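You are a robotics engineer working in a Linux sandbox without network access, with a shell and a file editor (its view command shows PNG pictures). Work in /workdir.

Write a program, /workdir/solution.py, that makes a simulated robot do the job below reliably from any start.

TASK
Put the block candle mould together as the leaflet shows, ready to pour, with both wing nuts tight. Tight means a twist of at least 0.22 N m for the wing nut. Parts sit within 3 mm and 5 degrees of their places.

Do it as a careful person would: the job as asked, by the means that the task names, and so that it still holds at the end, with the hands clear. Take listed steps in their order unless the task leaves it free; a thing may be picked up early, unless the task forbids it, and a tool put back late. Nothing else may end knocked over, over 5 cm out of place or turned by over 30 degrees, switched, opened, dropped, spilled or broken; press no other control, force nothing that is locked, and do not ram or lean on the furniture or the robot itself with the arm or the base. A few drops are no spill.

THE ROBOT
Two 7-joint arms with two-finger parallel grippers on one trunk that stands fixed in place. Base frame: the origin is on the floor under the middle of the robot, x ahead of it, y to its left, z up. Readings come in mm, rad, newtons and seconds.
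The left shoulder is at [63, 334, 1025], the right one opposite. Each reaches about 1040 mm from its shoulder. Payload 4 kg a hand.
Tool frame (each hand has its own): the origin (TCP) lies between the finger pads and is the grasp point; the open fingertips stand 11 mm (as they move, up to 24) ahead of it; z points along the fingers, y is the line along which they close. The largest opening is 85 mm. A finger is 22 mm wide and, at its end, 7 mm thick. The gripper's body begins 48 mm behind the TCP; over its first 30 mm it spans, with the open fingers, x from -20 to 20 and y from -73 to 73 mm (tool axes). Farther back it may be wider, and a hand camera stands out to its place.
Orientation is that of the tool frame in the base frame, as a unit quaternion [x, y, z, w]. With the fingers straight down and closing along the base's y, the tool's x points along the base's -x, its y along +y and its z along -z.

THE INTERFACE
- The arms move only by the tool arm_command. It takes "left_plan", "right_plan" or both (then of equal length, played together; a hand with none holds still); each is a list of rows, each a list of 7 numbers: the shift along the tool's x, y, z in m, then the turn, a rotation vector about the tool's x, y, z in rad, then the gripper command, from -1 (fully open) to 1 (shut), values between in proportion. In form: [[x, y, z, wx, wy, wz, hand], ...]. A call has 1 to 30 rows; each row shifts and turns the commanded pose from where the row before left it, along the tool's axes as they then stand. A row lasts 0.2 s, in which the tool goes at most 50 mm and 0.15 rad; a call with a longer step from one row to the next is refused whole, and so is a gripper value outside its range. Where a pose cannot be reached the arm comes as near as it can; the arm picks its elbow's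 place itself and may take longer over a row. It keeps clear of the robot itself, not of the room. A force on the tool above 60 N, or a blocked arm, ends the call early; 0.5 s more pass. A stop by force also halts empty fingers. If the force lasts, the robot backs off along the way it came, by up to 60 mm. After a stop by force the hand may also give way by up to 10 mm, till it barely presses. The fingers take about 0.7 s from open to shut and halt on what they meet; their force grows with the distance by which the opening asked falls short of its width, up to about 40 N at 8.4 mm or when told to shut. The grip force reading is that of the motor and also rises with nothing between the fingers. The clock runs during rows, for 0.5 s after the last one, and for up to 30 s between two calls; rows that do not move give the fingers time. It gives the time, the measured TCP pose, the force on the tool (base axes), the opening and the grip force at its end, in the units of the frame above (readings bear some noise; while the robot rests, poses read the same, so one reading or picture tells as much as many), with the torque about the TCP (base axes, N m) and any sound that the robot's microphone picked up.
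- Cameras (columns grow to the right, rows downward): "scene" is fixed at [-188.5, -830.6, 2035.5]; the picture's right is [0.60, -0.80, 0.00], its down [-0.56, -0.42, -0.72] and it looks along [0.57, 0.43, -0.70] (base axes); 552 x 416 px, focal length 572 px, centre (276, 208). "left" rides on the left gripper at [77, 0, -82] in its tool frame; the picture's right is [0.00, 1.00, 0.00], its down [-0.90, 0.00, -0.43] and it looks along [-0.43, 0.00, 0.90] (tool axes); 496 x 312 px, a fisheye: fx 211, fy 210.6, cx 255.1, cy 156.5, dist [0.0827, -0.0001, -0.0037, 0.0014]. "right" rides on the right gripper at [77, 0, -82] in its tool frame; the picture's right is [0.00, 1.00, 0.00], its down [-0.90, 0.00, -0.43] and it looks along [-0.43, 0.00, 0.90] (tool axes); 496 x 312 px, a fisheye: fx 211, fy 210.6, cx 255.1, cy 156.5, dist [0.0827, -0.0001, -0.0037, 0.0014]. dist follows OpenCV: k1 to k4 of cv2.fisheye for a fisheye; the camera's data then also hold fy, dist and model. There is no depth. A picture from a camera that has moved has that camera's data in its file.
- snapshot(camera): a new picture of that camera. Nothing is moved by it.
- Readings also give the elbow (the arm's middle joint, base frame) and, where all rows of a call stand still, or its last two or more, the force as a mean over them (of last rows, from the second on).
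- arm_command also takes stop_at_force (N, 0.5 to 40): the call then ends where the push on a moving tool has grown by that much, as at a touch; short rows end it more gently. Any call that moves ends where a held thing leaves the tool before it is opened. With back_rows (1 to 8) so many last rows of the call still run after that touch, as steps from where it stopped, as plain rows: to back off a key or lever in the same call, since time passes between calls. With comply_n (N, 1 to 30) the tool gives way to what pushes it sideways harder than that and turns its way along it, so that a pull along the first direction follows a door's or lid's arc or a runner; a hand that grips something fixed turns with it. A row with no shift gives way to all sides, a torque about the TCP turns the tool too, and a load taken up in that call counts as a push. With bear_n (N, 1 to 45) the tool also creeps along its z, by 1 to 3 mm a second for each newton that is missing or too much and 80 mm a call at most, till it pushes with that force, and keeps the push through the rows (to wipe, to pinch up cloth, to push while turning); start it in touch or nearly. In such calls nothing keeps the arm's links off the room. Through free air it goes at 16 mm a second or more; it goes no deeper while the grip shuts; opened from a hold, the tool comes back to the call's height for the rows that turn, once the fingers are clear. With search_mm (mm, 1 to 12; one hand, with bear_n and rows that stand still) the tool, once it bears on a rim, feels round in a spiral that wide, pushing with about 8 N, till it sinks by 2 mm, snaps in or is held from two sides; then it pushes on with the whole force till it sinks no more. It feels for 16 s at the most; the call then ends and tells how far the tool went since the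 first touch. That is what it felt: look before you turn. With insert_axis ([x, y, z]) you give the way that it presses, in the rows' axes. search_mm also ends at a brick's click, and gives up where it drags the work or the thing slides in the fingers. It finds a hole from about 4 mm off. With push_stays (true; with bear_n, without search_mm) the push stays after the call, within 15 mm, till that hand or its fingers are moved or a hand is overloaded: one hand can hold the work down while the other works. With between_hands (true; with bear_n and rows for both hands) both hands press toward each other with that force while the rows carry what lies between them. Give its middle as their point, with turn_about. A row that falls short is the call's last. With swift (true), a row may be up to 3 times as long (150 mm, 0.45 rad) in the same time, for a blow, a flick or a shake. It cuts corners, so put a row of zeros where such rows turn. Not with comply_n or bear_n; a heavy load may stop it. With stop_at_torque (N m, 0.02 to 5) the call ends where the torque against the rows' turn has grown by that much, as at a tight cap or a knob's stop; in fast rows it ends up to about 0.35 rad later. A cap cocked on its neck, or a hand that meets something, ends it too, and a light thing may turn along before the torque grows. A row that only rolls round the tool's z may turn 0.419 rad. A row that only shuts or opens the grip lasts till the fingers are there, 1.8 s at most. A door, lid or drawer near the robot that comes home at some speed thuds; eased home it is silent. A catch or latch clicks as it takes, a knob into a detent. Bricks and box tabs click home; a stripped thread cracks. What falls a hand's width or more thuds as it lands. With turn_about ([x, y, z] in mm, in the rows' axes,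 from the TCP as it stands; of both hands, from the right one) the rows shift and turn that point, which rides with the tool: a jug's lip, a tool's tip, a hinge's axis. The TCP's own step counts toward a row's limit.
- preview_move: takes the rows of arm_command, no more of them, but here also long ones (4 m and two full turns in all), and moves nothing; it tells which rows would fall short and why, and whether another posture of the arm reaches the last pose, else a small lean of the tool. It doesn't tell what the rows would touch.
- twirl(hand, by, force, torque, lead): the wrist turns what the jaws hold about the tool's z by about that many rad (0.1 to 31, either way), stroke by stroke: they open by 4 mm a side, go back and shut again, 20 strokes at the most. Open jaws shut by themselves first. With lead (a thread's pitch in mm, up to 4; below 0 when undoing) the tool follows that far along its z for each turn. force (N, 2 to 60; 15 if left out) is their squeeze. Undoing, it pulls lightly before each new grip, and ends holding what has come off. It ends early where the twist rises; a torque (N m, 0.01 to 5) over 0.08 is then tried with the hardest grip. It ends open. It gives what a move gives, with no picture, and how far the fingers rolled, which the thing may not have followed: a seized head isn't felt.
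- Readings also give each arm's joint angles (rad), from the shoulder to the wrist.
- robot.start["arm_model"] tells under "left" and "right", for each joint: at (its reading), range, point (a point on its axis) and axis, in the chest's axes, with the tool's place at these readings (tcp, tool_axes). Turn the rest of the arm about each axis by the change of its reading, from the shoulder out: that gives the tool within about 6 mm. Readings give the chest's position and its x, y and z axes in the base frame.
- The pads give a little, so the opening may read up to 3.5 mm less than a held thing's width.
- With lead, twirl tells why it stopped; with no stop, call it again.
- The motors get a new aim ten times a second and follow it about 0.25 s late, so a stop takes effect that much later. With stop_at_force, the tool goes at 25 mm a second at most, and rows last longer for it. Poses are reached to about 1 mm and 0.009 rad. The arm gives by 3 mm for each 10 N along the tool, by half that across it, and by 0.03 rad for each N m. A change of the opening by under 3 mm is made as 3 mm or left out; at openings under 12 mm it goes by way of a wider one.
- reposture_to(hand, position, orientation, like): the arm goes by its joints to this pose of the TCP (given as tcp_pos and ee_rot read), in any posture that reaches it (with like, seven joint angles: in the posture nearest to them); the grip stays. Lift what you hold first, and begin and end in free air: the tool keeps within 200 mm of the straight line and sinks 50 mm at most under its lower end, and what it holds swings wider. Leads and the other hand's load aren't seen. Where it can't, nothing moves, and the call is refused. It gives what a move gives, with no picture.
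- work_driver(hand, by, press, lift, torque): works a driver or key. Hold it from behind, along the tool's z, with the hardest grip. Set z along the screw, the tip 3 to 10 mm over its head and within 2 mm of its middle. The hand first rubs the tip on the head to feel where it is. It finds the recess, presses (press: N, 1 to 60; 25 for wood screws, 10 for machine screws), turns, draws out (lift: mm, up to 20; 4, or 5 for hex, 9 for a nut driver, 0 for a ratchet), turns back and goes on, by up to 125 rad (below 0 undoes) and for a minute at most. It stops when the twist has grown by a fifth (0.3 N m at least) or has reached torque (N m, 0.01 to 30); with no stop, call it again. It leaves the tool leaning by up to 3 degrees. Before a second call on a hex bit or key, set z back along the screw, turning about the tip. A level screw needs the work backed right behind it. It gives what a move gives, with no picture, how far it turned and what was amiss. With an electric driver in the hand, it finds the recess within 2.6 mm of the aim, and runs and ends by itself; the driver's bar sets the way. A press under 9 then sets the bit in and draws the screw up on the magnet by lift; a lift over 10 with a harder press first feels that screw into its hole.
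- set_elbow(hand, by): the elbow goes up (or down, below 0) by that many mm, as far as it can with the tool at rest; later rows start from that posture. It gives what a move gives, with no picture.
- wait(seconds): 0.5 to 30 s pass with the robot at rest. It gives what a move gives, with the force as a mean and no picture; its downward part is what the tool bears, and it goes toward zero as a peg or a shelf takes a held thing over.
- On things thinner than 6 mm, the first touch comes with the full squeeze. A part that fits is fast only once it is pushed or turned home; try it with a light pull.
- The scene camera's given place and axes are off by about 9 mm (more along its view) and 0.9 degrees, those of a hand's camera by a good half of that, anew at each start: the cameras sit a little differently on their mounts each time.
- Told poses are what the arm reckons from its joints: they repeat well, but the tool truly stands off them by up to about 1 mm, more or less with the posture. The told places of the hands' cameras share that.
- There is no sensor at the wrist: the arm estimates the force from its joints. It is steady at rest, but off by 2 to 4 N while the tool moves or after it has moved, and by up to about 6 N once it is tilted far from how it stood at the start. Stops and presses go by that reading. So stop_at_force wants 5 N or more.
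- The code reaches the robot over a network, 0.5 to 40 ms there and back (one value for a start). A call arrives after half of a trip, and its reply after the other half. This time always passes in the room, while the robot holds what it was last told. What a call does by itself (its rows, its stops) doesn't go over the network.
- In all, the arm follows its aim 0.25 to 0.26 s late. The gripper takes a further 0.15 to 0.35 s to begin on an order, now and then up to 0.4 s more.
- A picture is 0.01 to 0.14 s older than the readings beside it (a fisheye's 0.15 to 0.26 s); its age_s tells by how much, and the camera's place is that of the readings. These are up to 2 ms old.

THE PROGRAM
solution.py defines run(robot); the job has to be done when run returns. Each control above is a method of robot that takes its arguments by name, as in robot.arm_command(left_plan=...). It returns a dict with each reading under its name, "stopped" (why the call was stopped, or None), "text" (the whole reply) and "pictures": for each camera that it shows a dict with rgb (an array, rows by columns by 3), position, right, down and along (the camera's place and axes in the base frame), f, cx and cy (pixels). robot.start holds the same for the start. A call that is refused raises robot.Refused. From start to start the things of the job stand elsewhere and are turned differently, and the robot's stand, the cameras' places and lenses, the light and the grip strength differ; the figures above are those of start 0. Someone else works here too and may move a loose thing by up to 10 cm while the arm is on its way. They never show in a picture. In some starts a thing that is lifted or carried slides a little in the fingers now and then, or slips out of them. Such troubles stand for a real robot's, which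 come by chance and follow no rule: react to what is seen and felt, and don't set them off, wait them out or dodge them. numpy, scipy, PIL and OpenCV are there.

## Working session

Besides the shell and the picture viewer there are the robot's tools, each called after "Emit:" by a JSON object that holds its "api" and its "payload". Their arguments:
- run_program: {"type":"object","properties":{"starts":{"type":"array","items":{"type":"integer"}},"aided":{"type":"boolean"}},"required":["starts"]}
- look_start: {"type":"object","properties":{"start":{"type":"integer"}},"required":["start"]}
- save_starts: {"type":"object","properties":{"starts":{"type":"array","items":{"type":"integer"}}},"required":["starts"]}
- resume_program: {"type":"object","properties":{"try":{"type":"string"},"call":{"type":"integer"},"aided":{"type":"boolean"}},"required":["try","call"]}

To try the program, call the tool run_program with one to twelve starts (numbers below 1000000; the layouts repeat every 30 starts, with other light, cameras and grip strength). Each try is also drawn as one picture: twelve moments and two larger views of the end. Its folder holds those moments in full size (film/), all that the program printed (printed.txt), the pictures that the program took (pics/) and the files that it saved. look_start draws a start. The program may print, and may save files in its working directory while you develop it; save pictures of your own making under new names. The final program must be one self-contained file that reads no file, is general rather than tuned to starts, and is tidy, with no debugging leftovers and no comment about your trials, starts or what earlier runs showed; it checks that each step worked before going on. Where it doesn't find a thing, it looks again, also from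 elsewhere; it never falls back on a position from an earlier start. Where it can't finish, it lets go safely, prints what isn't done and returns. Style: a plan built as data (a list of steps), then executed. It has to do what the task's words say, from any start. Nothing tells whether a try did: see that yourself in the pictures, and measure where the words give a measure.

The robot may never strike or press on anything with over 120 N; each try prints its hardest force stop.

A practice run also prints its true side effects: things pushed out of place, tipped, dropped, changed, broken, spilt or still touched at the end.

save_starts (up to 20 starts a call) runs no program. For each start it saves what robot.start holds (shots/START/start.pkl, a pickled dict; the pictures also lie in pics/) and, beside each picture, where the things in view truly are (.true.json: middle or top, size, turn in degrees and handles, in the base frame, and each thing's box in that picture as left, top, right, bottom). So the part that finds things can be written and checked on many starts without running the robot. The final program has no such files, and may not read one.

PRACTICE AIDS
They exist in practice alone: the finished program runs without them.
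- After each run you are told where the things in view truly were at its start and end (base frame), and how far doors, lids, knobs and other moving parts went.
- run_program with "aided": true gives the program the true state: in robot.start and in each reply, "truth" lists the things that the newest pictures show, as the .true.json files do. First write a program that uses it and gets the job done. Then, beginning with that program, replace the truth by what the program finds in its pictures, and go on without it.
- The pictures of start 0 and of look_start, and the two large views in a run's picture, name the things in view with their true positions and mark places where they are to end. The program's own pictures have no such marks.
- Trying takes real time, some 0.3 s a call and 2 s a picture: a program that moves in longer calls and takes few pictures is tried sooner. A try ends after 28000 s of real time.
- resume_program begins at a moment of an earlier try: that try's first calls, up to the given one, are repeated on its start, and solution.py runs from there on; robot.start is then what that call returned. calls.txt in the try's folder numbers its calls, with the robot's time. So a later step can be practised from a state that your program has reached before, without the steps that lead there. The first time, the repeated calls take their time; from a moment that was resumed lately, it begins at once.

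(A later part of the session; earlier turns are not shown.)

```bash
cd /workdir && cat src/f_job.py
```

```text
# --------------------------------------------------------------------------- job

WORKSPACE = (490, 910, -640, 310)
NUT_REACH = 634.0    # level distance from the shoulder up to which an upright hand can turn a nut
NUT_TORQUE = 0.45    # N m
SEATED = 4.0         # as the pictures show it, no corner of a seated part is farther than this from its place
ATTEMPTS = 5
FEEL = np.array([(0, 0)] + [(radius * np.cos(angle), radius * np.sin(angle))
                            for radius, count in ((1, 6), (2, 10)) for angle in np.arange(count) * 2 * np.pi / count])


def around(point, radius=140):
    return point[0] - radius, point[0] + radius, point[1] - radius, point[1] + radius


class Job:
    """What is known of the parts, and the things that the right hand does with them."""

    def __init__(self, robot):
        self.arm, self.left_arm = Arm(robot, "right"), Arm(robot, "left")
        self.vision = Vision(kit())
        self.base = self.vision.parts[0]
        self.filled = []                       # places that are taken
        self.origin = None                     # where the held part came from

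    # ---- moving

    def load(self):
        return next((part for part in self.vision.parts if part.held), None)

    def body(self):
        """Points on the hand and on what it holds, in the tool frame."""
        part = self.load()
        carried = [apply(part.pose, skin(part.shape.solids, 8))] if part else []
        return np.vstack([hand_points(self.arm.opening), *carried])

    def way_up(self, tool):
        tops = [apply(part.pose, part.shape.solids[:, 1])[:, 2].max() for part in self.vision.standing() if part.grips]
        return ascent(tool, self.body(), max([CRUISE] + [top - TABLE + 15 for top in tops]))

    def rise(self):
        self.arm.move(*self.way_up(self.arm.tool)[1:])

    def travel(self, goal):
        """Go up, and across to the cruising height over a pose."""
        up, top = self.way_up(self.arm.tool), self.way_up(goal)[-1]
        self.arm.move(*up[1:], *(self.way_up(pose)[-1] for pose in crossing(up[-1], top)), stride=45, turn=8.5)
        if offset(self.arm.tool, top) > 5 or np.linalg.norm(difference(self.arm.tool, top)[3:]) > 3:
            self.arm.reposture(top)

    def descend(self, goal):
        """Come down to a pose, and tell whether the way was free."""
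        way = [pose for pose in self.way_up(goal)[:0:-1] if pose[2, 3] < self.arm.tool[2, 3] + 1]
        return not self.arm.move(*way, goal, stride=12, stop_at_force=10)

    # ---- looking

    def view_at(self, point, yaw=0, back=40, height=245, lean=25):
        """A picture from some way back of a point, with the hand facing it in the direction yaw."""
        goal = frame(*point[:2], TABLE + height, yaw) @ frame(-back) @ pointing(0, lean)
        goal[0, 3] = min(goal[0, 3], 700)
        with suppress(Blocked):
            self.travel(goal)
        return self.arm.look()

    def overview(self):
        return [self.view_at((600, y)) for y in (-510, -350, -190, -30, 130)]

    def side_views(self, point):
        return [self.view_at(point, bearing(frame(*point)) + yaw, 130, 165, 45) for yaw in (55, -55)]

    def sweeps(self, part):
        """Sets of views, each with the area that it shows, from near where a part was to all over the table."""
        if part.pose is not None:
            point = apply(part.pose, [part.shape.middle])[0]
            yield [self.view_at(point, bearing(part.pose) + yaw, back)
                   for yaw, back in ((-45, 120), (0, 60), (45, 120))], around(point, 170)
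        yield self.overview(), WORKSPACE
        yield [self.view_at((640, y), height=215, lean=35) for y in range(200, -600, -130)], WORKSPACE

    def locate(self, part, views=()):
        """Find a part in some views; failing that, search for it in others, in whatever stance it is."""
        vision = self.vision
        if views and vision.find(part, views, WORKSPACE if part.pose is None else around(part.pose[:2, 3])):
            return
        self.arm.grip(OPEN)
        for views, area in self.sweeps(part):
            if (part.pose is None or not part.slides) and vision.find(part, views, area):
                return
            if part.slides and self.inspect(part, Search(vision, part, views).leads(area)):
                return
        raise Trouble(f"the {part.name} can't be found")

    def inspect(self, part, spots):
        """Look closely at some spots till a part is surely found, else take the likeliest; False if none is likely."""
        found, best = None, LIKELY
        for spot in spots:
            views = [*self.side_views(spot), self.view_at(spot, height=190)]
            pose, match = Search(self.vision, part, views).best(around(spot, 45))
            if match > best:
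                found, best = pose, match
            if best > SURE:
                break
        if found is not None:
            part.pose = found
        return found is not None

    def update(self, target, view):
        """Check a part and those round it in a view, and tell whether any of them has been moved."""
        vision, before = self.vision, {part: part.pose for part in self.vision.standing()}
        for part in before:
            near = part is not target and np.hypot(*(part.pose - target.pose)[:2, 3]) < 200
            if near and vision.in_sight(view, part, part.pose, part.shape.inside).mean() > 0.6:
                if not vision.refined(part, [view], part.pose)[1]:
                    vision.find(part, [view], around(part.pose[:2, 3]))
        self.locate(target, [view])
        return any(part.shape.shift(part.pose, pose) > 7 for part, pose in before.items())

    def calibrate(self, wide):
        """Look at the base from all round to learn how the camera sits on the hand; tell whether that worked."""
        close = [self.view_at(self.base.pose[:2, 3], *where) for where in (
            (70, 10, 180, 15), (35, 30, 185, 40), (0, 0, 220, 25), (-35, 30, 185, 40), (-70, 10, 180, 15))]
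        return self.vision.calibrate(self.base, close, wide)

    def survey(self):
        """Find the base, allowing for a camera that sits too far in or out, and then the other parts."""
        vision, base = self.vision, self.base
        for wide, area, depth in ((*sweep, depth) for sweep in self.sweeps(base) for depth in (0, -10, 10)):
            vision.mount, base.pose = CAMERA @ frame(z=depth), None
            if vision.find(base, wide, area) and self.calibrate(wide):
                break
        else:
            raise Trouble("the base can't be found")
        for part in vision.parts[1:]:
            try:
                self.locate(part, wide)
            except Trouble:
                if part.grips:
                    raise

    def sight_load(self, view, slides):
        """Measure how the held part lies in the fingers, allowing for some ways to slide; tell whether it fits."""
        vision, part = self.vision, self.load()
        pads, down = frame(z=fingertip(self.arm.width) - 8), -view.tool[2, :3] * (1, 0, 1)
        options = []
        for slide in slides:
            moves = twist([(*sunk * down, roll, pitch, 0)
                           for sunk, roll, pitch in product(slide.sinkings, slide.rolls, slide.pitches)])
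            pose = vision.sweep(part, [view], part.pose, pads @ moves @ np.linalg.inv(pads) @ part.pose)
            pose = vision.fit(part, [view], pose, slide.play, pivot=np.linalg.inv(part.pose) @ pads)
            options.append((slide.credit * vision.support(part, [view], pose), pose))
        pose = max(options, key=lambda option: option[0])[1]
        if vision.match(part, [view], pose) > CONFIRMED:
            part.pose = pose
            return True
        return False

    def sight_base(self, view):
        """Make the pose of the mould exact, and tell whether it was still in its place."""
        vision, base = self.vision, self.base
        pose = vision.fit(base, [view], vision.sweep(base, [view], base.pose, base.pose @ NUDGES),
                          (1.5, 1.5, 0, 0, 0, 1), prior=base.pose)
        if vision.match(base, [view], pose) > CONFIRMED:
            base.pose = pose
            return True
        self.locate(base, [view])
        return False

    # ---- taking and leaving

    def take(self, hold):
        """Close the fingers on a part; False if things have moved, so that it has to be planned anew."""
        part, grip, arm = hold.part, hold.grip, self.arm
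        part.pose = part.pose @ frame(yaw=hold.turn)
        arm.grip(OPEN)
        self.travel(part.pose @ hold.tool)
        if self.update(part, arm.look()):
            return False
        self.travel(part.pose @ hold.tool)
        arm.grip(grip.width + grip.spare)
        if self.descend(within_reach(raised(part.pose @ hold.tool, 28))):
            view = arm.look()
            pose = self.vision.fit(part, [view], part.pose, (2, 2, 0, 0, 0, 2), pivot=part.middle(part.pose))
            if self.vision.match(part, [view], pose) > CONFIRMED:
                part.pose, goal = pose, pose @ hold.tool
                arm.settle(raised(goal, 20), tolerance=0.6)
                arm.move(goal, stride=4, stop_at_force=8)
                if offset(arm.tool, goal) < 2.5:
                    arm.grip(max(grip.width - grip.squeeze, 0))
                    if abs(arm.width - grip.width) < 3.5:
                        return True
                    arm.grip(grip.width + grip.spare)
        self.rise()
        self.locate(part)
        return False

    def lift(self, hold):
        part = hold.part
        self.origin = part.pose
        part.pose, part.held, self.arm.loaded = np.linalg.inv(self.arm.tool) @ part.pose, True, self.arm.width
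        part.shape = part.gripped(hold.grip)

    def release(self, opening):
        part = self.load()
        part.pose, part.shape = self.arm.tool @ part.pose, part.free_shape
        part.held, self.arm.loaded = False, 0
        self.arm.grip(opening)
        return part

    def set_down(self, pose, opening):
        """Lower the held part to a pose till it touches, and let go of it there."""
        goal = pose @ np.linalg.inv(self.load().pose)
        self.travel(goal)
        if self.descend(raised(goal, 12)):
            self.arm.move(raised(goal, -2), stride=2, stop_at_force=6)
        self.release(opening).pose = pose
        self.rise()

    def let_go(self):
        """Put back what is still held and take the hand up; return the part that was last in it, if any."""
        part, opening = self.load(), max(self.arm.opening, self.arm.width + 12)
        if part and self.arm.loaded:
            self.set_down(self.origin, opening)
        elif part:
            self.release(opening).pose[2, 3] = TABLE
        elif self.arm.opening < self.arm.width - 3:
            self.arm.grip(opening)
        self.rise()
        return part

    def stances(self, part):
        """Groups of ways to leave a part on the table that are upright, or nearer to that than it is."""
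        yaws = [frame(yaw=heading(self.base.pose) + yaw) for yaw in (0, 90, 180, 270)]
        if part.stands:
            yield yaws
        for tip in (20, 90, 115)[not part.stands:]:
            if tilt(part.pose) > tip + 45:
                tips = twist([(0, 0, 0, x, y, 0) for x, y in ((tip, 0), (-tip, 0), (0, tip), (0, -tip))])
                yield [yaw @ tipped for yaw, tipped in product(yaws, tips[:2] if tip < 45 else tips)]

    def free_poses(self, part, stances, count=40):
        """Poses in some stances on the free part of the table, the handiest first."""
        points, poses = skin(part.shape.solids, 8), []
        spots = sorted(product(range(545, 700, 30), range(-150, 200, 30)),
                       key=lambda spot: np.hypot(spot[0] - 580, spot[1] - self.base.pose[1, 3] - 180))
        for spot, stance in product(spots, stances):
            placed = apply(stance, points)
            pose = frame(*spot - placed[:, :2].mean(0), TABLE - placed[:, 2].min()) @ stance
            if len(poses) < count and self.vision.room(apply(pose, points), but=part) >= 13:
                poses.append(pose)
        return poses

    def righting(self, part, onward):
        """A hold that takes a part to a free spot, to be more upright there or fit to go onward; or None."""
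        for stances in self.stances(part):
            poses = self.free_poses(part, stances)
            while hold := best_hold(self.vision, [part], np.eye(4), poses):
                with part.supposed(hold.place):
                    if part.leans() or onward([part]):
                        return hold
                poses = [pose for pose in poses if pose is not hold.place]
        return None

    def turning(self, part, onward):
        """A hold that takes a part as it lies to a free spot, if possible turned so that it can go on; or None."""
        if tilt(part.pose) < 45:
            return None
        top, first = np.degrees(np.arctan2(part.pose[1, 2], part.pose[0, 2])), None
        alike = [part.pose @ frame(yaw=turn) for turn in turns(max(part.shape.period, 180))]
        for yaw in (150, 270, 120, 300, 180, 240, 210, 90, 330, 60, 0, 30):
            stances = [frame(yaw=yaw - top) @ pose for pose in alike]
            if hold := best_hold(self.vision, [part], np.eye(4), self.free_poses(part, stances, 12)):
                first = first or hold
                with part.supposed(hold.place):
                    if onward([part]) or self.righting(part, onward):
                        return hold
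        return first

    def shoving(self, part, onward):
        """How the shut fingertips can slide a part to where it can be taken: their pose, the shift, and whether
        they bear on the part, as there is no room behind it; or None."""
        vision, middle = self.vision, frame(*apply(part.pose, [part.shape.middle])[0])
        points, hand = apply(raised(part.pose, 3), skin(part.shape.solids, 8)), hand_points(0)
        tools = [middle @ frame(yaw=bearing(middle) + yaw) @ Grip(0, 0, 0, ()).pads(lean, 1)
                 for lean, yaw in product(range(10, 51, 10), sorted(range(-120, 121, 30), key=abs))]
        for bears, length, yaw in product((False, True), (50, 90, 130), vision.chance.permutation(range(0, 360, 20))):
            way = frame(yaw=yaw)[:3, 0]
            shifts = [frame(*way * length * share) for share in (0, 0.3, 0.6, 1)]
            back = 0 if bears else ((middle[:3, 3] - points) @ way).max() + 14
            if (shifts[-1] @ middle)[0, 3] < 545 or min(vision.room(apply(s, points), but=part) for s in shifts) < 1:
                continue
            for tool in (frame(*-way * back) @ tool for tool in tools):
                poses = [shift @ tool for shift in shifts]
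                if all(reachable(pose) and vision.room(apply(pose, hand), but=part) > 2 for pose in poses) and all(
                        vision.room(apply(pose, hand), but=part if bears else None) > 1 for pose in ascent(tool, hand)):
                    with part.supposed(shifts[-1] @ part.pose):
< truncated lines 299-310 >
... * bears), stride=2, stop_at_force=6)
            arm.move(shift @ arm.tool, stride=4, **{"bear_n" if bears else "stop_at_force": 8})
        self.rise()

    def make_room(self, parts, onward):
        """Move a part that can't go to the mould as it is to a free spot, in a stance that is nearer to that."""
        for part in parts:
            if hold := self.righting(part, onward) or self.turning(part, onward):
                if self.take(hold):
                    self.lift(hold)
                    self.set_down(hold.place, hold.grip.width + hold.grip.spare)
                    self.locate(part)
                return
            if way := self.shoving(part, onward):
                self.shove(*way)
                self.locate(part)
                return
        raise Trouble(f"there is no room to take the {parts[0].name}")

    # ---- fitting

    def aim(self, hold, seat):
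        """Bring the held part over its place, correcting the way by what the camera shows; tell whether that worked."""
        part = hold.part

        def hover():
            return self.base.pose @ hold.place @ frame(*seat.aside, seat.lead + 10) @ np.linalg.inv(part.pose)

        self.travel(hover())
        views = [self.arm.look()]
        if not (self.sight_load(views[0], part.slides) and self.sight_base(views[0])):
            return False
        self.travel(hover())
        if not self.descend(hover()):
            return False
        for _ in range(4):
            views.append(self.arm.look())
            if not (self.sight_load(views[-1], part.slides[:1]) and self.sight_base(views[-1])):
                return False
            if seat.swings:
                part.pose = self.vision.swung(part, views)
            error = difference(self.arm.tool, hover())
            if np.linalg.norm(error[:3]) < 2 and np.linalg.norm(error[3:]) < 1.5:
                return True
            self.arm.settle(hover())
        return False

    def touch_down(self, pose):
        """Lower the held part till it touches, as it should at some pose, and so learn how deep it hangs."""
        arm, part = self.arm, self.load()
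        goal = pose @ np.linalg.inv(part.pose)
        arm.move(raised(goal, -4), stride=2, stop_at_force=6)
        sunk = (arm.tool - goal)[2, 3]
        part.pose = np.linalg.inv(arm.tool) @ raised(arm.tool, -sunk) @ part.pose
        if abs(sunk) > 4.5:
            raise Blocked("the part has to be taken anew")

    def lower(self, hold, seat, spots):
        """Lower the held part into its place, trying some spots round it if it is stopped short."""
        if seat.ledge:
            self.touch_down(self.base.pose @ hold.place @ frame(*seat.aside, seat.ledge))
        arm, place, grasp = self.arm, self.base.pose @ hold.place, np.linalg.inv(hold.part.pose)
        goal, height = place @ grasp, seat.lead + 2
        if any(seat.aside):
            arm.move(place @ frame(*seat.aside, height) @ grasp, stride=4)
        for spot in spots:
            shifted = frame(*spot * seat.feel) @ goal
            arm.settle(raised(shifted, height))
            way = [raised(shifted, height - 15), goal] if seat.swings and height > 40 else [shifted]
            arm.move(*way[:-1], raised(way[-1], seat.short - 1.5), stride=2, stop_at_force=6)
            for wiggle in range(seat.wiggles + 1):
                if wiggle:
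                    arm.wiggle()
                gap = (arm.tool - goal)[2, 3]
                if gap < seat.short + seat.snug:
                    return True
            height = gap + 3
            arm.move(raised(arm.tool, 3))
        return False

    def insert(self, hold, seat):
        """Put the held part in its place and let go of it; False if it doesn't go in and is still held."""
        for count in (1, 7, 7, 17):
            aimed = self.aim(hold, seat)
            try:
                done = aimed and self.lower(hold, seat, FEEL[:1 if seat.wiggles else count])
            except Slipped:
                done = True      # it is left on its way in; the check that follows tells whether it sits
            if done:
                self.release(hold.grip.width + hold.grip.slack)
                return True
        return False

    def bring(self, parts, places, seat):
        """Take one of the parts to one of the places and leave it there; return the hold by which that went."""
        def onward(parts):
            ready = [part for part in parts if not (part.leans() and part.stands)]
            return best_hold(self.vision, ready, self.base.pose, places,
                             seat.lead - seat.short + 5, seat.short + seat.drops)

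        for _ in range(3 * ATTEMPTS):
            with suppress(Slipped, Blocked):
                lost = self.let_go()
                if lost:
                    self.locate(lost)
                hold = onward(parts)
                if hold is None:
                    self.arm.grip(OPEN)
                    if not any([self.update(part, self.view_at(part.pose[:2, 3])) for part in parts]):
                        self.make_room(parts, onward)
                elif self.take(hold):
                    self.lift(hold)
                    if self.insert(hold, seat):
                        return hold
        raise Trouble(f"the {parts[0].name} can't be brought to its place")

    def gap(self, hold, seat):
        """Look at a part that has been left on the mould, and tell how far any of it is from its place."""
        vision, base, part = self.vision, self.base, hold.part
        part.pose = base.pose @ hold.place
        self.rise()
        self.arm.grip(OPEN)
        views = self.side_views(part.pose[:2, 3])
        base.pose = vision.fit(base, views, base.pose, (1.5, 1.5, 0, 0, 0, 1))
        place = base.pose @ hold.place
        options = []
        for skews in filter(None, ([(0, 0, z / 2, 0, 0, 0) for z in range(40)], seat.skews)):
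            pose = vision.sweep(part, views, place, place @ twist(skews))
            options.append(vision.fit(part, views, pose, (1, 1, 1, 1, 1, 2), pivot=part.middle(pose)))
        part.pose = max(options, key=lambda pose: vision.match(part, views, pose) - tilt(pose) / 400)
        if seat.period == ROUND:
            place = place @ frame(yaw=heading(part.pose) - heading(place))
        return part.shape.shift(part.pose, place) if vision.match(part, views, part.pose) > LIKELY else np.inf

    def seated(self, hold, seat):
        """Take a part that has been left on the mould the rest of its way, and tell whether it then sits."""
        finished = False
        for _ in range(2 * ATTEMPTS):
            with suppress(Slipped, Blocked):
                self.let_go()
                gap = self.gap(hold, seat)
                if seat.finish is None or gap == np.inf or finished and gap < SEATED:
                    return gap < SEATED
                finished = seat.finish(self, hold)
        return False

    def put(self, name, seat):
        """Put a part of this name in a free place of its seat, and from then on treat it as a piece of the mould."""
        parts = [part for part in self.vision.parts if part.name == name]
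        free = [place for place in seat.places if not any(np.allclose(place, taken) for taken in self.filled)]
        for _ in range(ATTEMPTS):
            hold = self.bring(parts, [place @ frame(yaw=turn) for place in free for turn in turns(seat.period)], seat)
            if self.seated(hold, seat):
                part, place = hold.part, hold.place
                self.filled.append(min(free, key=lambda option: np.abs(option - place).sum()))
                if seat.period == ROUND:
                    place = place @ frame(yaw=heading(part.pose) - heading(self.base.pose @ place))
                self.base.shape = self.base.shape.joined(part.shape, place, seat.landmark)
                self.vision.parts.remove(part)
                return
            self.locate(hold.part)
        raise Trouble(f"the {name} doesn't stay in its place")

    def press(self, goal, opening):
        """Push down with the fingertips till the tool is at a pose, and tell whether it got there."""
        arm = self.arm
        arm.grip(opening)
        self.travel(goal)
        if self.descend(raised(goal, 18)):
            arm.settle(raised(goal, 18))
            for depth in (3, 4, 6, 8, 10, 12):
                if arm.move(raised(goal, -depth), stride=2, stop_at_force=40) or (arm.tool - goal)[2, 3] < 0:
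                    break
        gap = (arm.tool - goal)[2, 3]
        arm.move(raised(arm.tool, 10), stride=3)
        self.rise()
        return -4 < gap < 1.8

    def press_seal(self, hold):
        """Push the seal home with a fingertip on each of two opposite corners; if it is cocked, only push it level."""
        seal, place = hold.part, self.base.pose @ hold.place
        pushers = [Grip(64, 12, 13, (0,), (50, 130, 230, 310))]
        if tilt(seal.pose) > 8:
            place = raised(place, (seal.pose - place)[2, 3] + 2)
            pushers = [Grip(0, 12, 13, (0,), tuple(range(0, 360, 30)), at) for at in product((27, -27), (22, -22))]
        best = min((Hold(seal, pusher, 0, pusher.tool(yaw, 0)) for pusher in pushers for yaw in pusher.yaws),
                   key=lambda option: awkwardness(place @ option.tool) + cramp(self.vision, option, place, 0, 0)
                   - seal.pose[2, :2] @ option.grip.at)
        return self.press(place @ best.tool, best.grip.width)

    def press_half(self, hold):
        """Push a half home with shut fingers on the wall by which it was held."""
        return self.press(raised(self.base.pose @ hold.place @ hold.tool, hold.grip.top - hold.grip.low), 0)

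    def tighten(self, hold):
        """Run a nut down its stud by half turns of the upright hand, and tell whether it has got tight."""
        arm, nut, place = self.arm, hold.part, self.base.pose @ hold.place
        hub = frame(*place[:3, 3]) @ Grip(14, 2, 10, ()).tool(0, 0)
        last = bearing(hub) - 90
        yaw = last + 10 + (heading(nut.pose) - last - 10) % 180
        height, stops = np.clip((nut.pose - place)[2, 3], 0, 6), 0

        def at(yaw, height):
            return frame(*hub[:2, 3], hub[2, 3] + height) @ pointing(yaw, 0)

        arm.grip(44)
        self.travel(at(yaw, height))
        if not self.descend(at(yaw, height + 16)):
            return False
        arm.settle(at(yaw, height + 16))
        arm.move(at(yaw, height), stride=4, stop_at_force=8)
        for _ in range(24):
            arm.settle(at(yaw, height), tolerance=0.6)
            arm.grip(0)
            if abs(arm.width - 14) > 3:
                return False
            turn = yaw - last
            count = int(turn / (11 if height < 1.6 else 22)) + 1
            stopped = arm.play([[0, 0, turn / 360 / count, 0, 0, turn / count]] * count, stop_at_torque=NUT_TORQUE)
            reached = last + (tool_yaw(arm.tool) - last + 45) % 360 - 45
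            height, stops = max(height - (yaw - reached) / 360, 0), (stops + 1) * stopped
            arm.grip(44)
            if stops == 2:
                return True
            yaw = reached + 180 * (reached < last + 40)
            arm.play([[0, 0, 0, 0, 0, (reached - yaw) / 8]] * 8)
        return False

    def draw_near(self):
        """Slide the base nearer by a rod if that is too far away to turn a nut on."""
        base = self.base
        for _ in range(2 * ATTEMPTS):
            rods = {x: (base.pose @ (x, 0, 0, 1))[:2] - SHOULDER[:2] for x in (-ROD, ROD)}
            x, way = max(rods.items(), key=lambda rod: np.hypot(*rod[1]))
            excess = np.hypot(*way) - NUT_REACH
            if excess < 0:
                return
            options = [replace(hold, cost=hold.cost + cramp(self.vision, hold, base.pose, hold.grip.spare, 0))
                       for hold in holds(base) if hold.grip.at[0] == x and not hold.turn]
            hold = min(options, key=lambda option: option.cost, default=None)
            if hold is None or hold.cost == np.inf:
                break
            with suppress(Slipped, Blocked):
                if self.take(hold):
                    pull = frame(*-way * min(excess + 3, 25) / np.hypot(*way))
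                    self.arm.move(pull @ self.arm.tool, stride=3, stop_at_force=35)
            self.let_go()
            self.locate(base)
        raise Trouble("the base stands too far away")

    def get_ready(self):
        self.left_arm.unfold(200, 650)
        self.arm.unfold(450, -330)

    def withdraw(self):
        self.let_go()
        self.travel(frame(450, -330, TABLE + 300) @ pointing(0, 0))


# -------------------------------------------------------------------------- plan

SEAL = Seat((frame(z=16),), lead=17, short=17.5, finish=Job.press_seal, landmark=True,
            skews=tuple((0, 0, 1 + 0.55 * abs(pitch), 0, pitch, 0) for pitch in range(-20, 21) if abs(pitch) > 9))
HALF = Seat((frame(z=20), frame(z=20, yaw=180)), lead=12, period=360, aside=(8, 0), ledge=8.4, snug=6, feel=0.9,
            finish=Job.press_half)
WIDE_BAND = Seat((frame(z=48),), lead=34, snug=10, landmark=True)
NARROW_BAND = Seat((frame(z=82),), lead=28, snug=10, landmark=True)
BRIDGE = Seat((frame(z=110),), lead=23, period=360, snug=2.5, wiggles=4)
NUT = Seat((frame(-ROD, z=120), frame(ROD, z=120)), lead=13, period=ROUND, short=6, snug=5.5, feel=0.8,
           finish=Job.tighten, skews=tuple((0, 0, z / 2, 0, 0, spin) for z in range(40) for spin in range(-90, 90, 4)))
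PIN = Seat((frame(z=23),), lead=97, period=ROUND, aside=(0, 5), snug=8, drops=7, feel=1.5, swings=True)
FUNNEL = Seat((frame(POUR, z=106),), lead=14, period=ROUND, snug=10, feel=2)

PLAN = [
    ("unfold the arms", Job.get_ready),
    ("find the parts", Job.survey),
    ("put the seal over the boss", Job.put, "seal", SEAL),
    ("stand the first half in the seal", Job.put, "half", HALF),
    ("stand the second half in the seal", Job.put, "half", HALF),
    ("slide the wide band on", Job.put, "wide band", WIDE_BAND),
    ("slide the narrow band on", Job.put, "narrow band", NARROW_BAND),
    ("have the studs within reach", Job.draw_near),
    ("lay the bridge on the studs", Job.put, "bridge", BRIDGE),
    ("screw the first wing nut tight", Job.put, "nut", NUT),
    ("screw the second wing nut tight", Job.put, "nut", NUT),
    ("push the wick pin in", Job.put, "pin", PIN),
    ("set the funnel in", Job.put, "funnel", FUNNEL),
]


def run(robot):
    job = Job(robot)
    for index, (_, action, *arguments) in enumerate(PLAN):
        try:
            action(job, *arguments)
        except Exception as trouble:     # whatever went wrong, the hand still has to let go and withdraw
            print(f"Stopped: {trouble}. Not done:", "; ".join(step[0] for step in PLAN[index:]))
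            break
    else:
        print("The mould is ready to pour.")
    try:
        job.withdraw()
    except (Trouble, robot.Refused) as trouble:
        print(f"The hand is not clear: {trouble}.")
```

Emit:
{"api": "run_program", "payload": {"starts": [302,305,309,311,312,313,317,318,319,320,322,323], "aided": false}}

```text
start 302: the program ran to its end; ended at 806 s after 535 calls; force stops 0; side effects: none; picture: runs/046_start302/film.png
truly, at the start (base frame, mm): mould base middle [696.0, -237.0, 967.0], turned -80.0 degrees; mould seal middle [555.0, -159.0, 906.0], turned -88.0 degrees; mould half middle [650.0, 65.0, 945.0], turned -110.0 degrees; mould half middle [649.0, 165.0, 945.0], turned 74.0 degrees; wide clamp band middle [565.0, -32.0, 907.0], turned -89.0 degrees; narrow clamp band middle [563.0, 122.0, 907.0], turned -65.0 degrees; mould bridge middle [542.0, -478.0, 921.0], turned -92.0 degrees; wick pin middle [683.0, -434.0, 968.0], turned -92.0 degrees; filling funnel middle [680.0, -524.0, 963.0], turned -92.0 degrees; wing nut middle [608.0, -436.0, 918.0], turned -100.0 degrees; wing nut middle [605.0, -526.0, 918.0], turned -84.0 degrees; fittings rack middle [612.0, -481.0, 922.0], turned -92.0 degrees
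truly, at the end (base frame, mm): mould base middle [684.0, -239.0, 967.0], turned -82.0 degrees; mould seal middle [684.0, -239.0, 922.0], turned -82.0 degrees; mould half middle [687.0, -254.0, 965.0], turned -82.0 degrees; mould half middle [683.0, -226.0, 965.0], turned 98.0 degrees; wide clamp band middle [685.0, -239.0, 955.0], turned -82.0 degrees; narrow clamp band middle [684.0, -240.0, 989.0], turned -82.0 degrees; mould bridge middle [542.0, -478.0, 921.0], turned -92.0 degrees; wick pin middle [683.0, -434.0, 968.0], turned -92.0 degrees; filling funnel middle [680.0, -524.0, 963.0], turned -92.0 degrees; wing nut middle [608.0, -436.0, 918.0], turned -100.0 degrees; wing nut middle [605.0, -526.0, 918.0], turned -84.0 degrees; fittings rack middle [612.0, -481.0, 922.0], turned -92.0 degrees
truly, parts that move: top black chest drawer slides from 0 (shut) to 353 (open) mm: 0 at the start, 0 to 0 on the way, 0 at the end; second black chest drawer slides from 0 (shut) to 353 (open) mm: 0 at the start, 0 to 0 on the way, 0 at the end
Stopped: the base stands too far away. Not done: have the studs within reach; lay the bridge on the studs; screw the first wing nut tight; screw the second wing nut tight; push the wick pin in; set the funnel in

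start 305: the program ran to its end; ended at 1116 s after 726 calls; force stops 0; side effects: none; picture: runs/046_start305/film.png
truly, at the start (base frame, mm): mould base middle [660.0, -236.0, 967.0], turned -83.0 degrees; mould seal middle [615.0, -81.0, 906.0], turned -90.0 degrees; mould half middle [635.0, 72.0, 945.0], turned -81.0 degrees; mould half middle [667.0, 129.0, 945.0], turned 116.0 degrees; wide clamp band middle [540.0, -43.0, 907.0], turned -83.0 degrees; narrow clamp band middle [532.0, 91.0, 907.0], turned -84.0 degrees; mould bridge middle [649.0, -453.0, 921.0], turned -92.0 degrees; wick pin middle [790.0, -407.0, 968.0], turned -92.0 degrees; filling funnel middle [787.0, -497.0, 963.0], turned -92.0 degrees; wing nut middle [715.0, -410.0, 918.0], turned -100.0 degrees; wing nut middle [712.0, -500.0, 918.0], turned -84.0 degrees
truly, at the end (base frame, mm): mould base middle [659.0, -236.0, 967.0], turned -83.0 degrees; mould seal middle [659.0, -237.0, 922.0], turned -83.0 degrees; mould half middle [661.0, -251.0, 965.0], turned -83.0 degrees; mould half middle [657.0, -223.0, 965.0], turned 97.0 degrees; wide clamp band middle [658.0, -237.0, 955.0], turned -83.0 degrees; narrow clamp band middle [658.0, -236.0, 989.0], turned -83.0 degrees; mould bridge middle [659.0, -236.0, 1015.0], turned -83.0 degrees; wick pin middle [658.0, -236.0, 980.0], turned -85.0 degrees; filling funnel middle [661.0, -249.0, 1040.0], turned -85.0 degrees; wing nut middle [652.0, -179.0, 1031.0], turned 170.0 degrees; wing nut middle [666.0, -294.0, 1031.0], turned -26.0 degrees; fittings rack middle [719.0, -455.0, 922.0], turned -92.0 degrees
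truly, parts that move: top black chest drawer slides from 0 (shut) to 353 (open) mm: 0 at the start, 0 to 0 on the way, 0 at the end; second black chest drawer slides from 0 (shut) to 353 (open) mm: 0 at the start, 0 to 0 on the way, 0 at the end
The mould is ready to pour.

start 309: the program ran to its end; ended at 1131 s after 712 calls; force stops 0; side effects: none; picture: runs/046_start309/film.png
truly, at the start (base frame, mm): mould base middle [643.0, -229.0, 967.0], turned -89.0 degrees; mould seal middle [658.0, -45.0, 906.0], turned -78.0 degrees; mould half middle [665.0, 67.0, 945.0], turned -92.0 degrees; mould half middle [584.0, 155.0, 945.0], turned 78.0 degrees; wide clamp band middle [559.0, -61.0, 907.0], turned -116.0 degrees; narrow clamp band middle [539.0, 45.0, 907.0], turned -94.0 degrees; mould bridge middle [587.0, -489.0, 921.0], turned -95.0 degrees; wick pin middle [730.0, -451.0, 968.0], turned -95.0 degrees; filling funnel middle [723.0, -540.0, 963.0], turned -95.0 degrees; wing nut middle [656.0, -449.0, 918.0], turned -103.0 degrees; wing nut middle [648.0, -539.0, 918.0], turned -87.0 degrees; leaflet middle [811.0, 93.0, 1033.0], turned -91.0 degrees; fittings rack middle [657.0, -495.0, 922.0], turned -95.0 degrees
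truly, at the end (base frame, mm): mould base middle [643.0, -229.0, 967.0], turned -90.0 degrees; mould seal middle [644.0, -229.0, 922.0], turned -90.0 degrees; mould half middle [644.0, -244.0, 965.0], turned -90.0 degrees; mould half middle [643.0, -215.0, 965.0], turned 90.0 degrees; wide clamp band middle [644.0, -229.0, 955.0], turned -90.0 degrees; narrow clamp band middle [644.0, -230.0, 989.0], turned -90.0 degrees; mould bridge middle [643.0, -230.0, 1015.0], turned -89.0 degrees; wick pin middle [643.0, -230.0, 980.0], turned -98.0 degrees; filling funnel middle [644.0, -243.0, 1040.0], turned -64.0 degrees; wing nut middle [643.0, -171.0, 1031.0], turned -25.0 degrees; wing nut middle [644.0, -287.0, 1031.0], turned -38.0 degrees; fittings rack middle [657.0, -495.0, 922.0], turned -95.0 degrees
truly, parts that move: top black chest drawer slides from 0 (shut) to 353 (open) mm: 0 at the start, 0 to 0 on the way, 0 at the end; second black chest drawer slides from 0 (shut) to 353 (open) mm: 0 at the start, 0 to 0 on the way, 0 at the end
The mould is ready to pour.

start 311: the program ran to its end; ended at 1084 s after 662 calls; force stops 0; side effects: none; picture: runs/046_start311/film.png
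truly, at the start (base frame, mm): mould base middle [657.0, -229.0, 967.0], turned -84.0 degrees; mould seal middle [639.0, -51.0, 906.0], turned -120.0 degrees; mould half middle [669.0, 45.0, 945.0], turned -73.0 degrees; mould half middle [571.0, 156.0, 945.0], turned 108.0 degrees; wide clamp band middle [544.0, -78.0, 907.0], turned -106.0 degrees; narrow clamp band middle [554.0, 45.0, 907.0], turned -120.0 degrees; mould bridge middle [587.0, -454.0, 921.0], turned -90.0 degrees; wick pin middle [726.0, -404.0, 968.0], turned -90.0 degrees; filling funnel middle [727.0, -493.0, 963.0], turned -90.0 degrees; wing nut middle [651.0, -409.0, 918.0], turned -98.0 degrees; wing nut middle [652.0, -499.0, 918.0], turned -82.0 degrees; fittings rack middle [657.0, -454.0, 922.0], turned -90.0 degrees; leaflet middle [824.0, 88.0, 1033.0], turned -91.0 degrees
truly, at the end (base frame, mm): mould base middle [657.0, -229.0, 967.0], turned -84.0 degrees; mould seal middle [656.0, -229.0, 922.0], turned -84.0 degrees; mould half middle [658.0, -243.0, 965.0], turned -83.0 degrees; mould half middle [655.0, -215.0, 965.0], turned 97.0 degrees; wide clamp band middle [657.0, -229.0, 955.0], turned -83.0 degrees; narrow clamp band middle [657.0, -229.0, 989.0], turned -83.0 degrees; mould bridge middle [656.0, -230.0, 1015.0], turned -84.0 degrees; wick pin middle [657.0, -230.0, 980.0], turned -83.0 degrees; filling funnel middle [658.0, -243.0, 1040.0], turned -83.0 degrees; wing nut middle [650.0, -171.0, 1031.0], turned 165.0 degrees; wing nut middle [663.0, -287.0, 1031.0], turned -35.0 degrees; fittings rack middle [657.0, -454.0, 922.0], turned -90.0 degrees
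truly, parts that move: top black chest drawer slides from 0 (shut) to 353 (open) mm: 0 at the start, 0 to 0 on the way, 0 at the end; second black chest drawer slides from 0 (shut) to 353 (open) mm: 0 at the start, 0 to 0 on the way, 0 at the end
The mould is ready to pour.

start 312: the program ran to its end; ended at 1048 s after 651 calls; force stops 0; side effects: none; picture: runs/046_start312/film.png
truly, at the start (base frame, mm): mould base middle [626.0, -197.0, 967.0], turned -91.0 degrees; mould seal middle [622.0, -34.0, 906.0], turned -93.0 degrees; mould half middle [661.0, 81.0, 945.0], turned -80.0 degrees; mould half middle [655.0, 169.0, 945.0], turned 87.0 degrees; wide clamp band middle [550.0, -53.0, 907.0], turned -90.0 degrees; narrow clamp band middle [590.0, 116.0, 907.0], turned -91.0 degrees; mould bridge middle [602.0, -442.0, 921.0], turned -92.0 degrees; wick pin middle [744.0, -398.0, 968.0], turned -92.0 degrees; filling funnel middle [741.0, -488.0, 963.0], turned -92.0 degrees; wing nut middle [669.0, -400.0, 918.0], turned -100.0 degrees; wing nut middle [666.0, -490.0, 918.0], turned -84.0 degrees; leaflet middle [804.0, 74.0, 1033.0], turned -88.0 degrees; top black chest drawer middle [649.0, -190.0, 765.0], slid to 0.0 (shut 0.0, open 353.0)
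truly, at the end (base frame, mm): mould base middle [626.0, -197.0, 967.0], turned -91.0 degrees; mould seal middle [625.0, -196.0, 922.0], turned -90.0 degrees; mould half middle [625.0, -211.0, 965.0], turned -91.0 degrees; mould half middle [626.0, -183.0, 965.0], turned 89.0 degrees; wide clamp band middle [625.0, -197.0, 955.0], turned -91.0 degrees; narrow clamp band middle [625.0, -197.0, 989.0], turned -91.0 degrees; mould bridge middle [626.0, -197.0, 1015.0], turned -91.0 degrees; wick pin middle [626.0, -197.0, 980.0], turned -93.0 degrees; filling funnel middle [626.0, -210.0, 1040.0], turned -93.0 degrees; wing nut middle [626.0, -139.0, 1031.0], turned 162.0 degrees; wing nut middle [625.0, -255.0, 1031.0], turned -37.0 degrees; fittings rack middle [672.0, -445.0, 922.0], turned -92.0 degrees
truly, parts that move: top black chest drawer slides from 0 (shut) to 353 (open) mm: 0 at the start, 0 to 0 on the way, 0 at the end; second black chest drawer slides from 0 (shut) to 353 (open) mm: 0 at the start, 0 to 0 on the way, 0 at the end
The mould is ready to pour.

start 313: the program ran to its end; ended at 789 s after 521 calls; force stops 0; side effects: none; picture: runs/046_start313/film.png
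truly, at the start (base frame, mm): mould base middle [706.0, -231.0, 967.0], turned -103.0 degrees; mould seal middle [575.0, -146.0, 906.0], turned -108.0 degrees; mould half middle [636.0, 38.0, 945.0], turned -83.0 degrees; mould half middle [651.0, 164.0, 945.0], turned 116.0 degrees; wide clamp band middle [536.0, -47.0, 907.0], turned -92.0 degrees; narrow clamp band middle [564.0, 59.0, 907.0], turned -100.0 degrees; mould bridge middle [569.0, -481.0, 921.0], turned -84.0 degrees; wick pin middle [703.0, -418.0, 968.0], turned -84.0 degrees; filling funnel middle [712.0, -507.0, 963.0], turned -84.0 degrees; wing nut middle [629.0, -430.0, 918.0], turned -92.0 degrees; wing nut middle [638.0, -520.0, 918.0], turned -76.0 degrees; fittings rack middle [638.0, -474.0, 922.0], turned -84.0 degrees
truly, at the end (base frame, mm): mould base middle [679.0, -233.0, 967.0], turned -85.0 degrees; mould seal middle [679.0, -233.0, 922.0], turned -85.0 degrees; mould half middle [680.0, -247.0, 965.0], turned -85.0 degrees; mould half middle [678.0, -219.0, 965.0], turned 95.0 degrees; wide clamp band middle [680.0, -232.0, 955.0], turned -85.0 degrees; narrow clamp band middle [680.0, -232.0, 989.0], turned -85.0 degrees; mould bridge middle [569.0, -481.0, 921.0], turned -84.0 degrees; wick pin middle [703.0, -418.0, 968.0], turned -84.0 degrees; filling funnel middle [712.0, -507.0, 963.0], turned -84.0 degrees; wing nut middle [629.0, -430.0, 918.0], turned -92.0 degrees; wing nut middle [638.0, -520.0, 918.0], turned -76.0 degrees; fittings rack middle [638.0, -474.0, 922.0], turned -84.0 degrees
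truly, parts that move: top black chest drawer slides from 0 (shut) to 353 (open) mm: 0 at the start, 0 to 0 on the way, 0 at the end; second black chest drawer slides from 0 (shut) to 353 (open) mm: 0 at the start, 0 to 0 on the way, 0 at the end
Stopped: the base stands too far away. Not done: have the studs within reach; lay the bridge on the studs; screw the first wing nut tight; screw the second wing nut tight; push the wick pin in; set the funnel in

start 317: the program ran to its end; ended at 1032 s after 669 calls; force stops 0; side effects: none; picture: runs/046_start317/film.png
truly, at the start (base frame, mm): mould base middle [612.0, -222.0, 967.0], turned -99.0 degrees; mould seal middle [650.0, -78.0, 906.0], turned -92.0 degrees; mould half middle [650.0, 43.0, 945.0], turned -78.0 degrees; mould half middle [624.0, 98.0, 945.0], turned 88.0 degrees; wide clamp band middle [549.0, -50.0, 907.0], turned -118.0 degrees; narrow clamp band middle [569.0, 38.0, 907.0], turned -95.0 degrees; mould bridge middle [583.0, -446.0, 921.0], turned -98.0 degrees; wick pin middle [728.0, -416.0, 968.0], turned -98.0 degrees; filling funnel middle [716.0, -505.0, 963.0], turned -98.0 degrees; wing nut middle [653.0, -410.0, 918.0], turned -106.0 degrees; wing nut middle [641.0, -500.0, 918.0], turned -90.0 degrees; fittings rack middle [652.0, -456.0, 922.0], turned -98.0 degrees; leaflet middle [805.0, 75.0, 1033.0], turned -88.0 degrees
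truly, at the end (base frame, mm): mould base middle [612.0, -222.0, 967.0], turned -99.0 degrees; mould seal middle [613.0, -222.0, 922.0], turned -98.0 degrees; mould half middle [610.0, -236.0, 965.0], turned -99.0 degrees; mould half middle [615.0, -208.0, 965.0], turned 81.0 degrees; wide clamp band middle [613.0, -222.0, 955.0], turned -99.0 degrees; narrow clamp band middle [612.0, -221.0, 989.0], turned -99.0 degrees; mould bridge middle [613.0, -222.0, 1015.0], turned -99.0 degrees; wick pin middle [613.0, -222.0, 980.0], turned -78.0 degrees; filling funnel middle [612.0, -235.0, 1040.0], turned -76.0 degrees; wing nut middle [604.0, -279.0, 1031.0], turned -45.0 degrees; wing nut middle [621.0, -165.0, 1031.0], turned -11.0 degrees; fittings rack middle [652.0, -456.0, 922.0], turned -98.0 degrees
truly, parts that move: top black chest drawer slides from 0 (shut) to 353 (open) mm: 0 at the start, 0 to 0 on the way, 0 at the end; second black chest drawer slides from 0 (shut) to 353 (open) mm: 0 at the start, 0 to 0 on the way, 0 at the end
The mould is ready to pour.

start 318: the program ran to its end; ended at 1040 s after 653 calls; force stops 0; side effects: none; picture: runs/046_start318/film.png
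truly, at the start (base frame, mm): mould base middle [653.0, -236.0, 967.0], turned -71.0 degrees; mould seal middle [658.0, -20.0, 906.0], turned -94.0 degrees; mould half middle [651.0, 46.0, 945.0], turned -92.0 degrees; mould half middle [679.0, 144.0, 945.0], turned 74.0 degrees; wide clamp band middle [564.0, -12.0, 907.0], turned -78.0 degrees; narrow clamp band middle [548.0, 118.0, 907.0], turned -71.0 degrees; mould bridge middle [589.0, -475.0, 921.0], turned -107.0 degrees; wick pin middle [736.0, -467.0, 968.0], turned -107.0 degrees; filling funnel middle [711.0, -553.0, 963.0], turned -107.0 degrees; wing nut middle [664.0, -450.0, 918.0], turned -115.0 degrees; wing nut middle [638.0, -537.0, 918.0], turned -99.0 degrees
truly, at the end (base frame, mm): mould base middle [653.0, -236.0, 967.0], turned -71.0 degrees; mould seal middle [652.0, -237.0, 922.0], turned 109.0 degrees; mould half middle [657.0, -250.0, 965.0], turned -71.0 degrees; mould half middle [648.0, -223.0, 965.0], turned 109.0 degrees; wide clamp band middle [653.0, -236.0, 955.0], turned -70.0 degrees; narrow clamp band middle [653.0, -237.0, 989.0], turned -70.0 degrees; mould bridge middle [652.0, -237.0, 1015.0], turned -71.0 degrees; wick pin middle [652.0, -237.0, 980.0], turned -86.0 degrees; filling funnel middle [657.0, -249.0, 1040.0], turned -57.0 degrees; wing nut middle [672.0, -291.0, 1031.0], turned -36.0 degrees; wing nut middle [633.0, -182.0, 1031.0], turned -16.0 degrees; fittings rack middle [656.0, -495.0, 922.0], turned -107.0 degrees
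truly, parts that move: top black chest drawer slides from 0 (shut) to 353 (open) mm: 0 at the start, 0 to 0 on the way, 0 at the end; second black chest drawer slides from 0 (shut) to 353 (open) mm: 0 at the start, 0 to 0 on the way, 0 at the end
The mould is ready to pour.

start 319: the program ran to its end; ended at 1093 s after 697 calls; force stops 0; side effects: none; picture: runs/046_start319/film.png
truly, at the start (base frame, mm): mould base middle [635.0, -208.0, 967.0], turned -94.0 degrees; mould seal middle [655.0, -18.0, 906.0], turned -80.0 degrees; mould half middle [625.0, 79.0, 945.0], turned -81.0 degrees; mould half middle [591.0, 160.0, 945.0], turned 124.0 degrees; wide clamp band middle [553.0, -51.0, 907.0], turned -100.0 degrees; narrow clamp band middle [549.0, 62.0, 907.0], turned -105.0 degrees; mould bridge middle [610.0, -450.0, 921.0], turned -82.0 degrees; wick pin middle [741.0, -381.0, 968.0], turned -82.0 degrees; filling funnel middle [754.0, -469.0, 963.0], turned -82.0 degrees; wing nut middle [668.0, -396.0, 918.0], turned -90.0 degrees; wing nut middle [681.0, -485.0, 918.0], turned -74.0 degrees; fittings rack middle [679.0, -440.0, 922.0], turned -82.0 degrees
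truly, at the end (base frame, mm): mould base middle [635.0, -208.0, 967.0], turned -94.0 degrees; mould seal middle [636.0, -207.0, 922.0], turned -94.0 degrees; mould half middle [634.0, -222.0, 965.0], turned -94.0 degrees; mould half middle [636.0, -193.0, 965.0], turned 86.0 degrees; wide clamp band middle [635.0, -207.0, 955.0], turned -94.0 degrees; narrow clamp band middle [636.0, -208.0, 989.0], turned -94.0 degrees; mould bridge middle [635.0, -207.0, 1015.0], turned -94.0 degrees; wick pin middle [635.0, -208.0, 980.0], turned -55.0 degrees; filling funnel middle [635.0, -221.0, 1040.0], turned -86.0 degrees; wing nut middle [631.0, -265.0, 1031.0], turned 167.0 degrees; wing nut middle [639.0, -150.0, 1031.0], turned -8.0 degrees; fittings rack middle [679.0, -440.0, 922.0], turned -82.0 degrees
truly, parts that move: top black chest drawer slides from 0 (shut) to 353 (open) mm: 0 at the start, 0 to 0 on the way, 0 at the end; second black chest drawer slides from 0 (shut) to 353 (open) mm: 0 at the start, 0 to 0 on the way, 0 at the end
The mould is ready to pour.

start 320: the program ran to its end; ended at 1382 s after 899 calls; force stops 0; side effects: none; picture: runs/046_start320/film.png
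truly, at the start (base frame, mm): mould base middle [622.0, -226.0, 967.0], turned -77.0 degrees; mould seal middle [677.0, -27.0, 906.0], turned -86.0 degrees; mould half middle [671.0, 51.0, 945.0], turned -110.0 degrees; mould half middle [639.0, 150.0, 945.0], turned 68.0 degrees; wide clamp band middle [560.0, -17.0, 907.0], turned -100.0 degrees; narrow clamp band middle [536.0, 126.0, 907.0], turned -76.0 degrees; mould bridge middle [571.0, -477.0, 921.0], turned -101.0 degrees; wick pin middle [717.0, -455.0, 968.0], turned -101.0 degrees; filling funnel middle [700.0, -543.0, 963.0], turned -101.0 degrees; wing nut middle [643.0, -445.0, 918.0], turned -109.0 degrees; wing nut middle [625.0, -533.0, 918.0], turned -93.0 degrees; fittings rack middle [639.0, -490.0, 922.0], turned -101.0 degrees
truly, at the end (base frame, mm): mould base middle [622.0, -226.0, 967.0], turned -77.0 degrees; mould seal middle [622.0, -226.0, 922.0], turned -77.0 degrees; mould half middle [625.0, -240.0, 965.0], turned -77.0 degrees; mould half middle [619.0, -212.0, 965.0], turned 103.0 degrees; wide clamp band middle [622.0, -226.0, 955.0], turned -77.0 degrees; narrow clamp band middle [622.0, -226.0, 989.0], turned -77.0 degrees; mould bridge middle [622.0, -227.0, 1015.0], turned -77.0 degrees; wick pin middle [622.0, -226.0, 980.0], turned -84.0 degrees; filling funnel middle [625.0, -240.0, 1040.0], turned -58.0 degrees; wing nut middle [635.0, -283.0, 1031.0], turned -49.0 degrees; wing nut middle [609.0, -170.0, 1031.0], turned -22.0 degrees; fittings rack middle [639.0, -490.0, 922.0], turned -101.0 degrees
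truly, parts that move: top black chest drawer slides from 0 (shut) to 353 (open) mm: 0 at the start, 0 to 0 on the way, 0 at the end; second black chest drawer slides from 0 (shut) to 353 (open) mm: 0 at the start, 0 to 0 on the way, 0 at the end
The mould is ready to pour.

start 322: the program ran to its end; ended at 1206 s after 760 calls; force stops 0; side effects: none; picture: runs/046_start322/film.png
truly, at the start (base frame, mm): mould base middle [627.0, -212.0, 967.0], turned -104.0 degrees; mould seal middle [766.0, -177.0, 906.0], turned -91.0 degrees; mould half middle [642.0, 21.0, 945.0], turned -110.0 degrees; mould half middle [658.0, 101.0, 945.0], turned 90.0 degrees; wide clamp band middle [561.0, -52.0, 907.0], turned -81.0 degrees; narrow clamp band middle [569.0, 143.0, 907.0], turned -65.0 degrees; mould bridge middle [575.0, -460.0, 921.0], turned -97.0 degrees; wick pin middle [720.0, -428.0, 968.0], turned -97.0 degrees; filling funnel middle [709.0, -516.0, 963.0], turned -97.0 degrees; wing nut middle [645.0, -423.0, 918.0], turned -105.0 degrees; wing nut middle [634.0, -512.0, 918.0], turned -89.0 degrees; leaflet middle [819.0, 102.0, 1033.0], turned -90.0 degrees; fittings rack middle [645.0, -468.0, 922.0], turned -97.0 degrees; top black chest drawer middle [649.0, -190.0, 765.0], slid to 0.0 (shut 0.0, open 353.0)
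truly, at the end (base frame, mm): mould base middle [627.0, -212.0, 967.0], turned -103.0 degrees; mould seal middle [628.0, -212.0, 922.0], turned -103.0 degrees; mould half middle [624.0, -226.0, 965.0], turned -104.0 degrees; mould half middle [631.0, -198.0, 965.0], turned 76.0 degrees; wide clamp band middle [627.0, -212.0, 955.0], turned -104.0 degrees; narrow clamp band middle [627.0, -212.0, 989.0], turned -104.0 degrees; mould bridge middle [627.0, -212.0, 1015.0], turned -104.0 degrees; wick pin middle [628.0, -212.0, 980.0], turned -81.0 degrees; filling funnel middle [624.0, -225.0, 1040.0], turned -50.0 degrees; wing nut middle [614.0, -269.0, 1031.0], turned -16.0 degrees; wing nut middle [641.0, -156.0, 1031.0], turned -23.0 degrees; fittings rack middle [645.0, -468.0, 922.0], turned -97.0 degrees
truly, parts that move: top black chest drawer slides from 0 (shut) to 353 (open) mm: 0 at the start, 0 to 0 on the way, 0 at the end; second black chest drawer slides from 0 (shut) to 353 (open) mm: 0 at the start, 0 to 0 on the way, 0 at the end
The mould is ready to pour.

start 323: the program ran to its end; ended at 1583 s after 1004 calls; force stops 0; side effects: none; picture: runs/046_start323/film.png
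truly, at the start (base frame, mm): mould base middle [624.0, -205.0, 967.0], turned -80.0 degrees; mould seal middle [665.0, -34.0, 906.0], turned -89.0 degrees; mould half middle [647.0, 42.0, 945.0], turned -70.0 degrees; mould half middle [633.0, 172.0, 945.0], turned 93.0 degrees; wide clamp band middle [567.0, -49.0, 907.0], turned -97.0 degrees; narrow clamp band middle [539.0, 124.0, 907.0], turned -78.0 degrees; mould bridge middle [608.0, -504.0, 921.0], turned -85.0 degrees; wick pin middle [743.0, -442.0, 968.0], turned -85.0 degrees; filling funnel middle [751.0, -531.0, 963.0], turned -85.0 degrees; wing nut middle [669.0, -453.0, 918.0], turned -93.0 degrees; wing nut middle [677.0, -543.0, 918.0], turned -77.0 degrees; leaflet middle [825.0, 91.0, 1033.0], turned -90.0 degrees
truly, at the end (base frame, mm): mould base middle [624.0, -205.0, 967.0], turned -80.0 degrees; mould seal middle [624.0, -206.0, 922.0], turned -80.0 degrees; mould half middle [626.0, -219.0, 965.0], turned -80.0 degrees; mould half middle [621.0, -191.0, 965.0], turned 100.0 degrees; wide clamp band middle [623.0, -205.0, 955.0], turned -80.0 degrees; narrow clamp band middle [624.0, -205.0, 989.0], turned -80.0 degrees; mould bridge middle [624.0, -204.0, 1015.0], turned -80.0 degrees; wick pin middle [624.0, -204.0, 980.0], turned -73.0 degrees; filling funnel middle [626.0, -217.0, 1040.0], turned -45.0 degrees; wing nut middle [614.0, -148.0, 1031.0], turned -106.0 degrees; wing nut middle [634.0, -262.0, 1031.0], turned -32.0 degrees; fittings rack middle [678.0, -498.0, 922.0], turned -85.0 degrees
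truly, parts that move: top black chest drawer slides from 0 (shut) to 353 (open) mm: 0 at the start, 0 to 0 on the way, 0 at the end; second black chest drawer slides from 0 (shut) to 353 (open) mm: 0 at the start, 0 to 0 on the way, 0 at the end
The mould is ready to pour.
```

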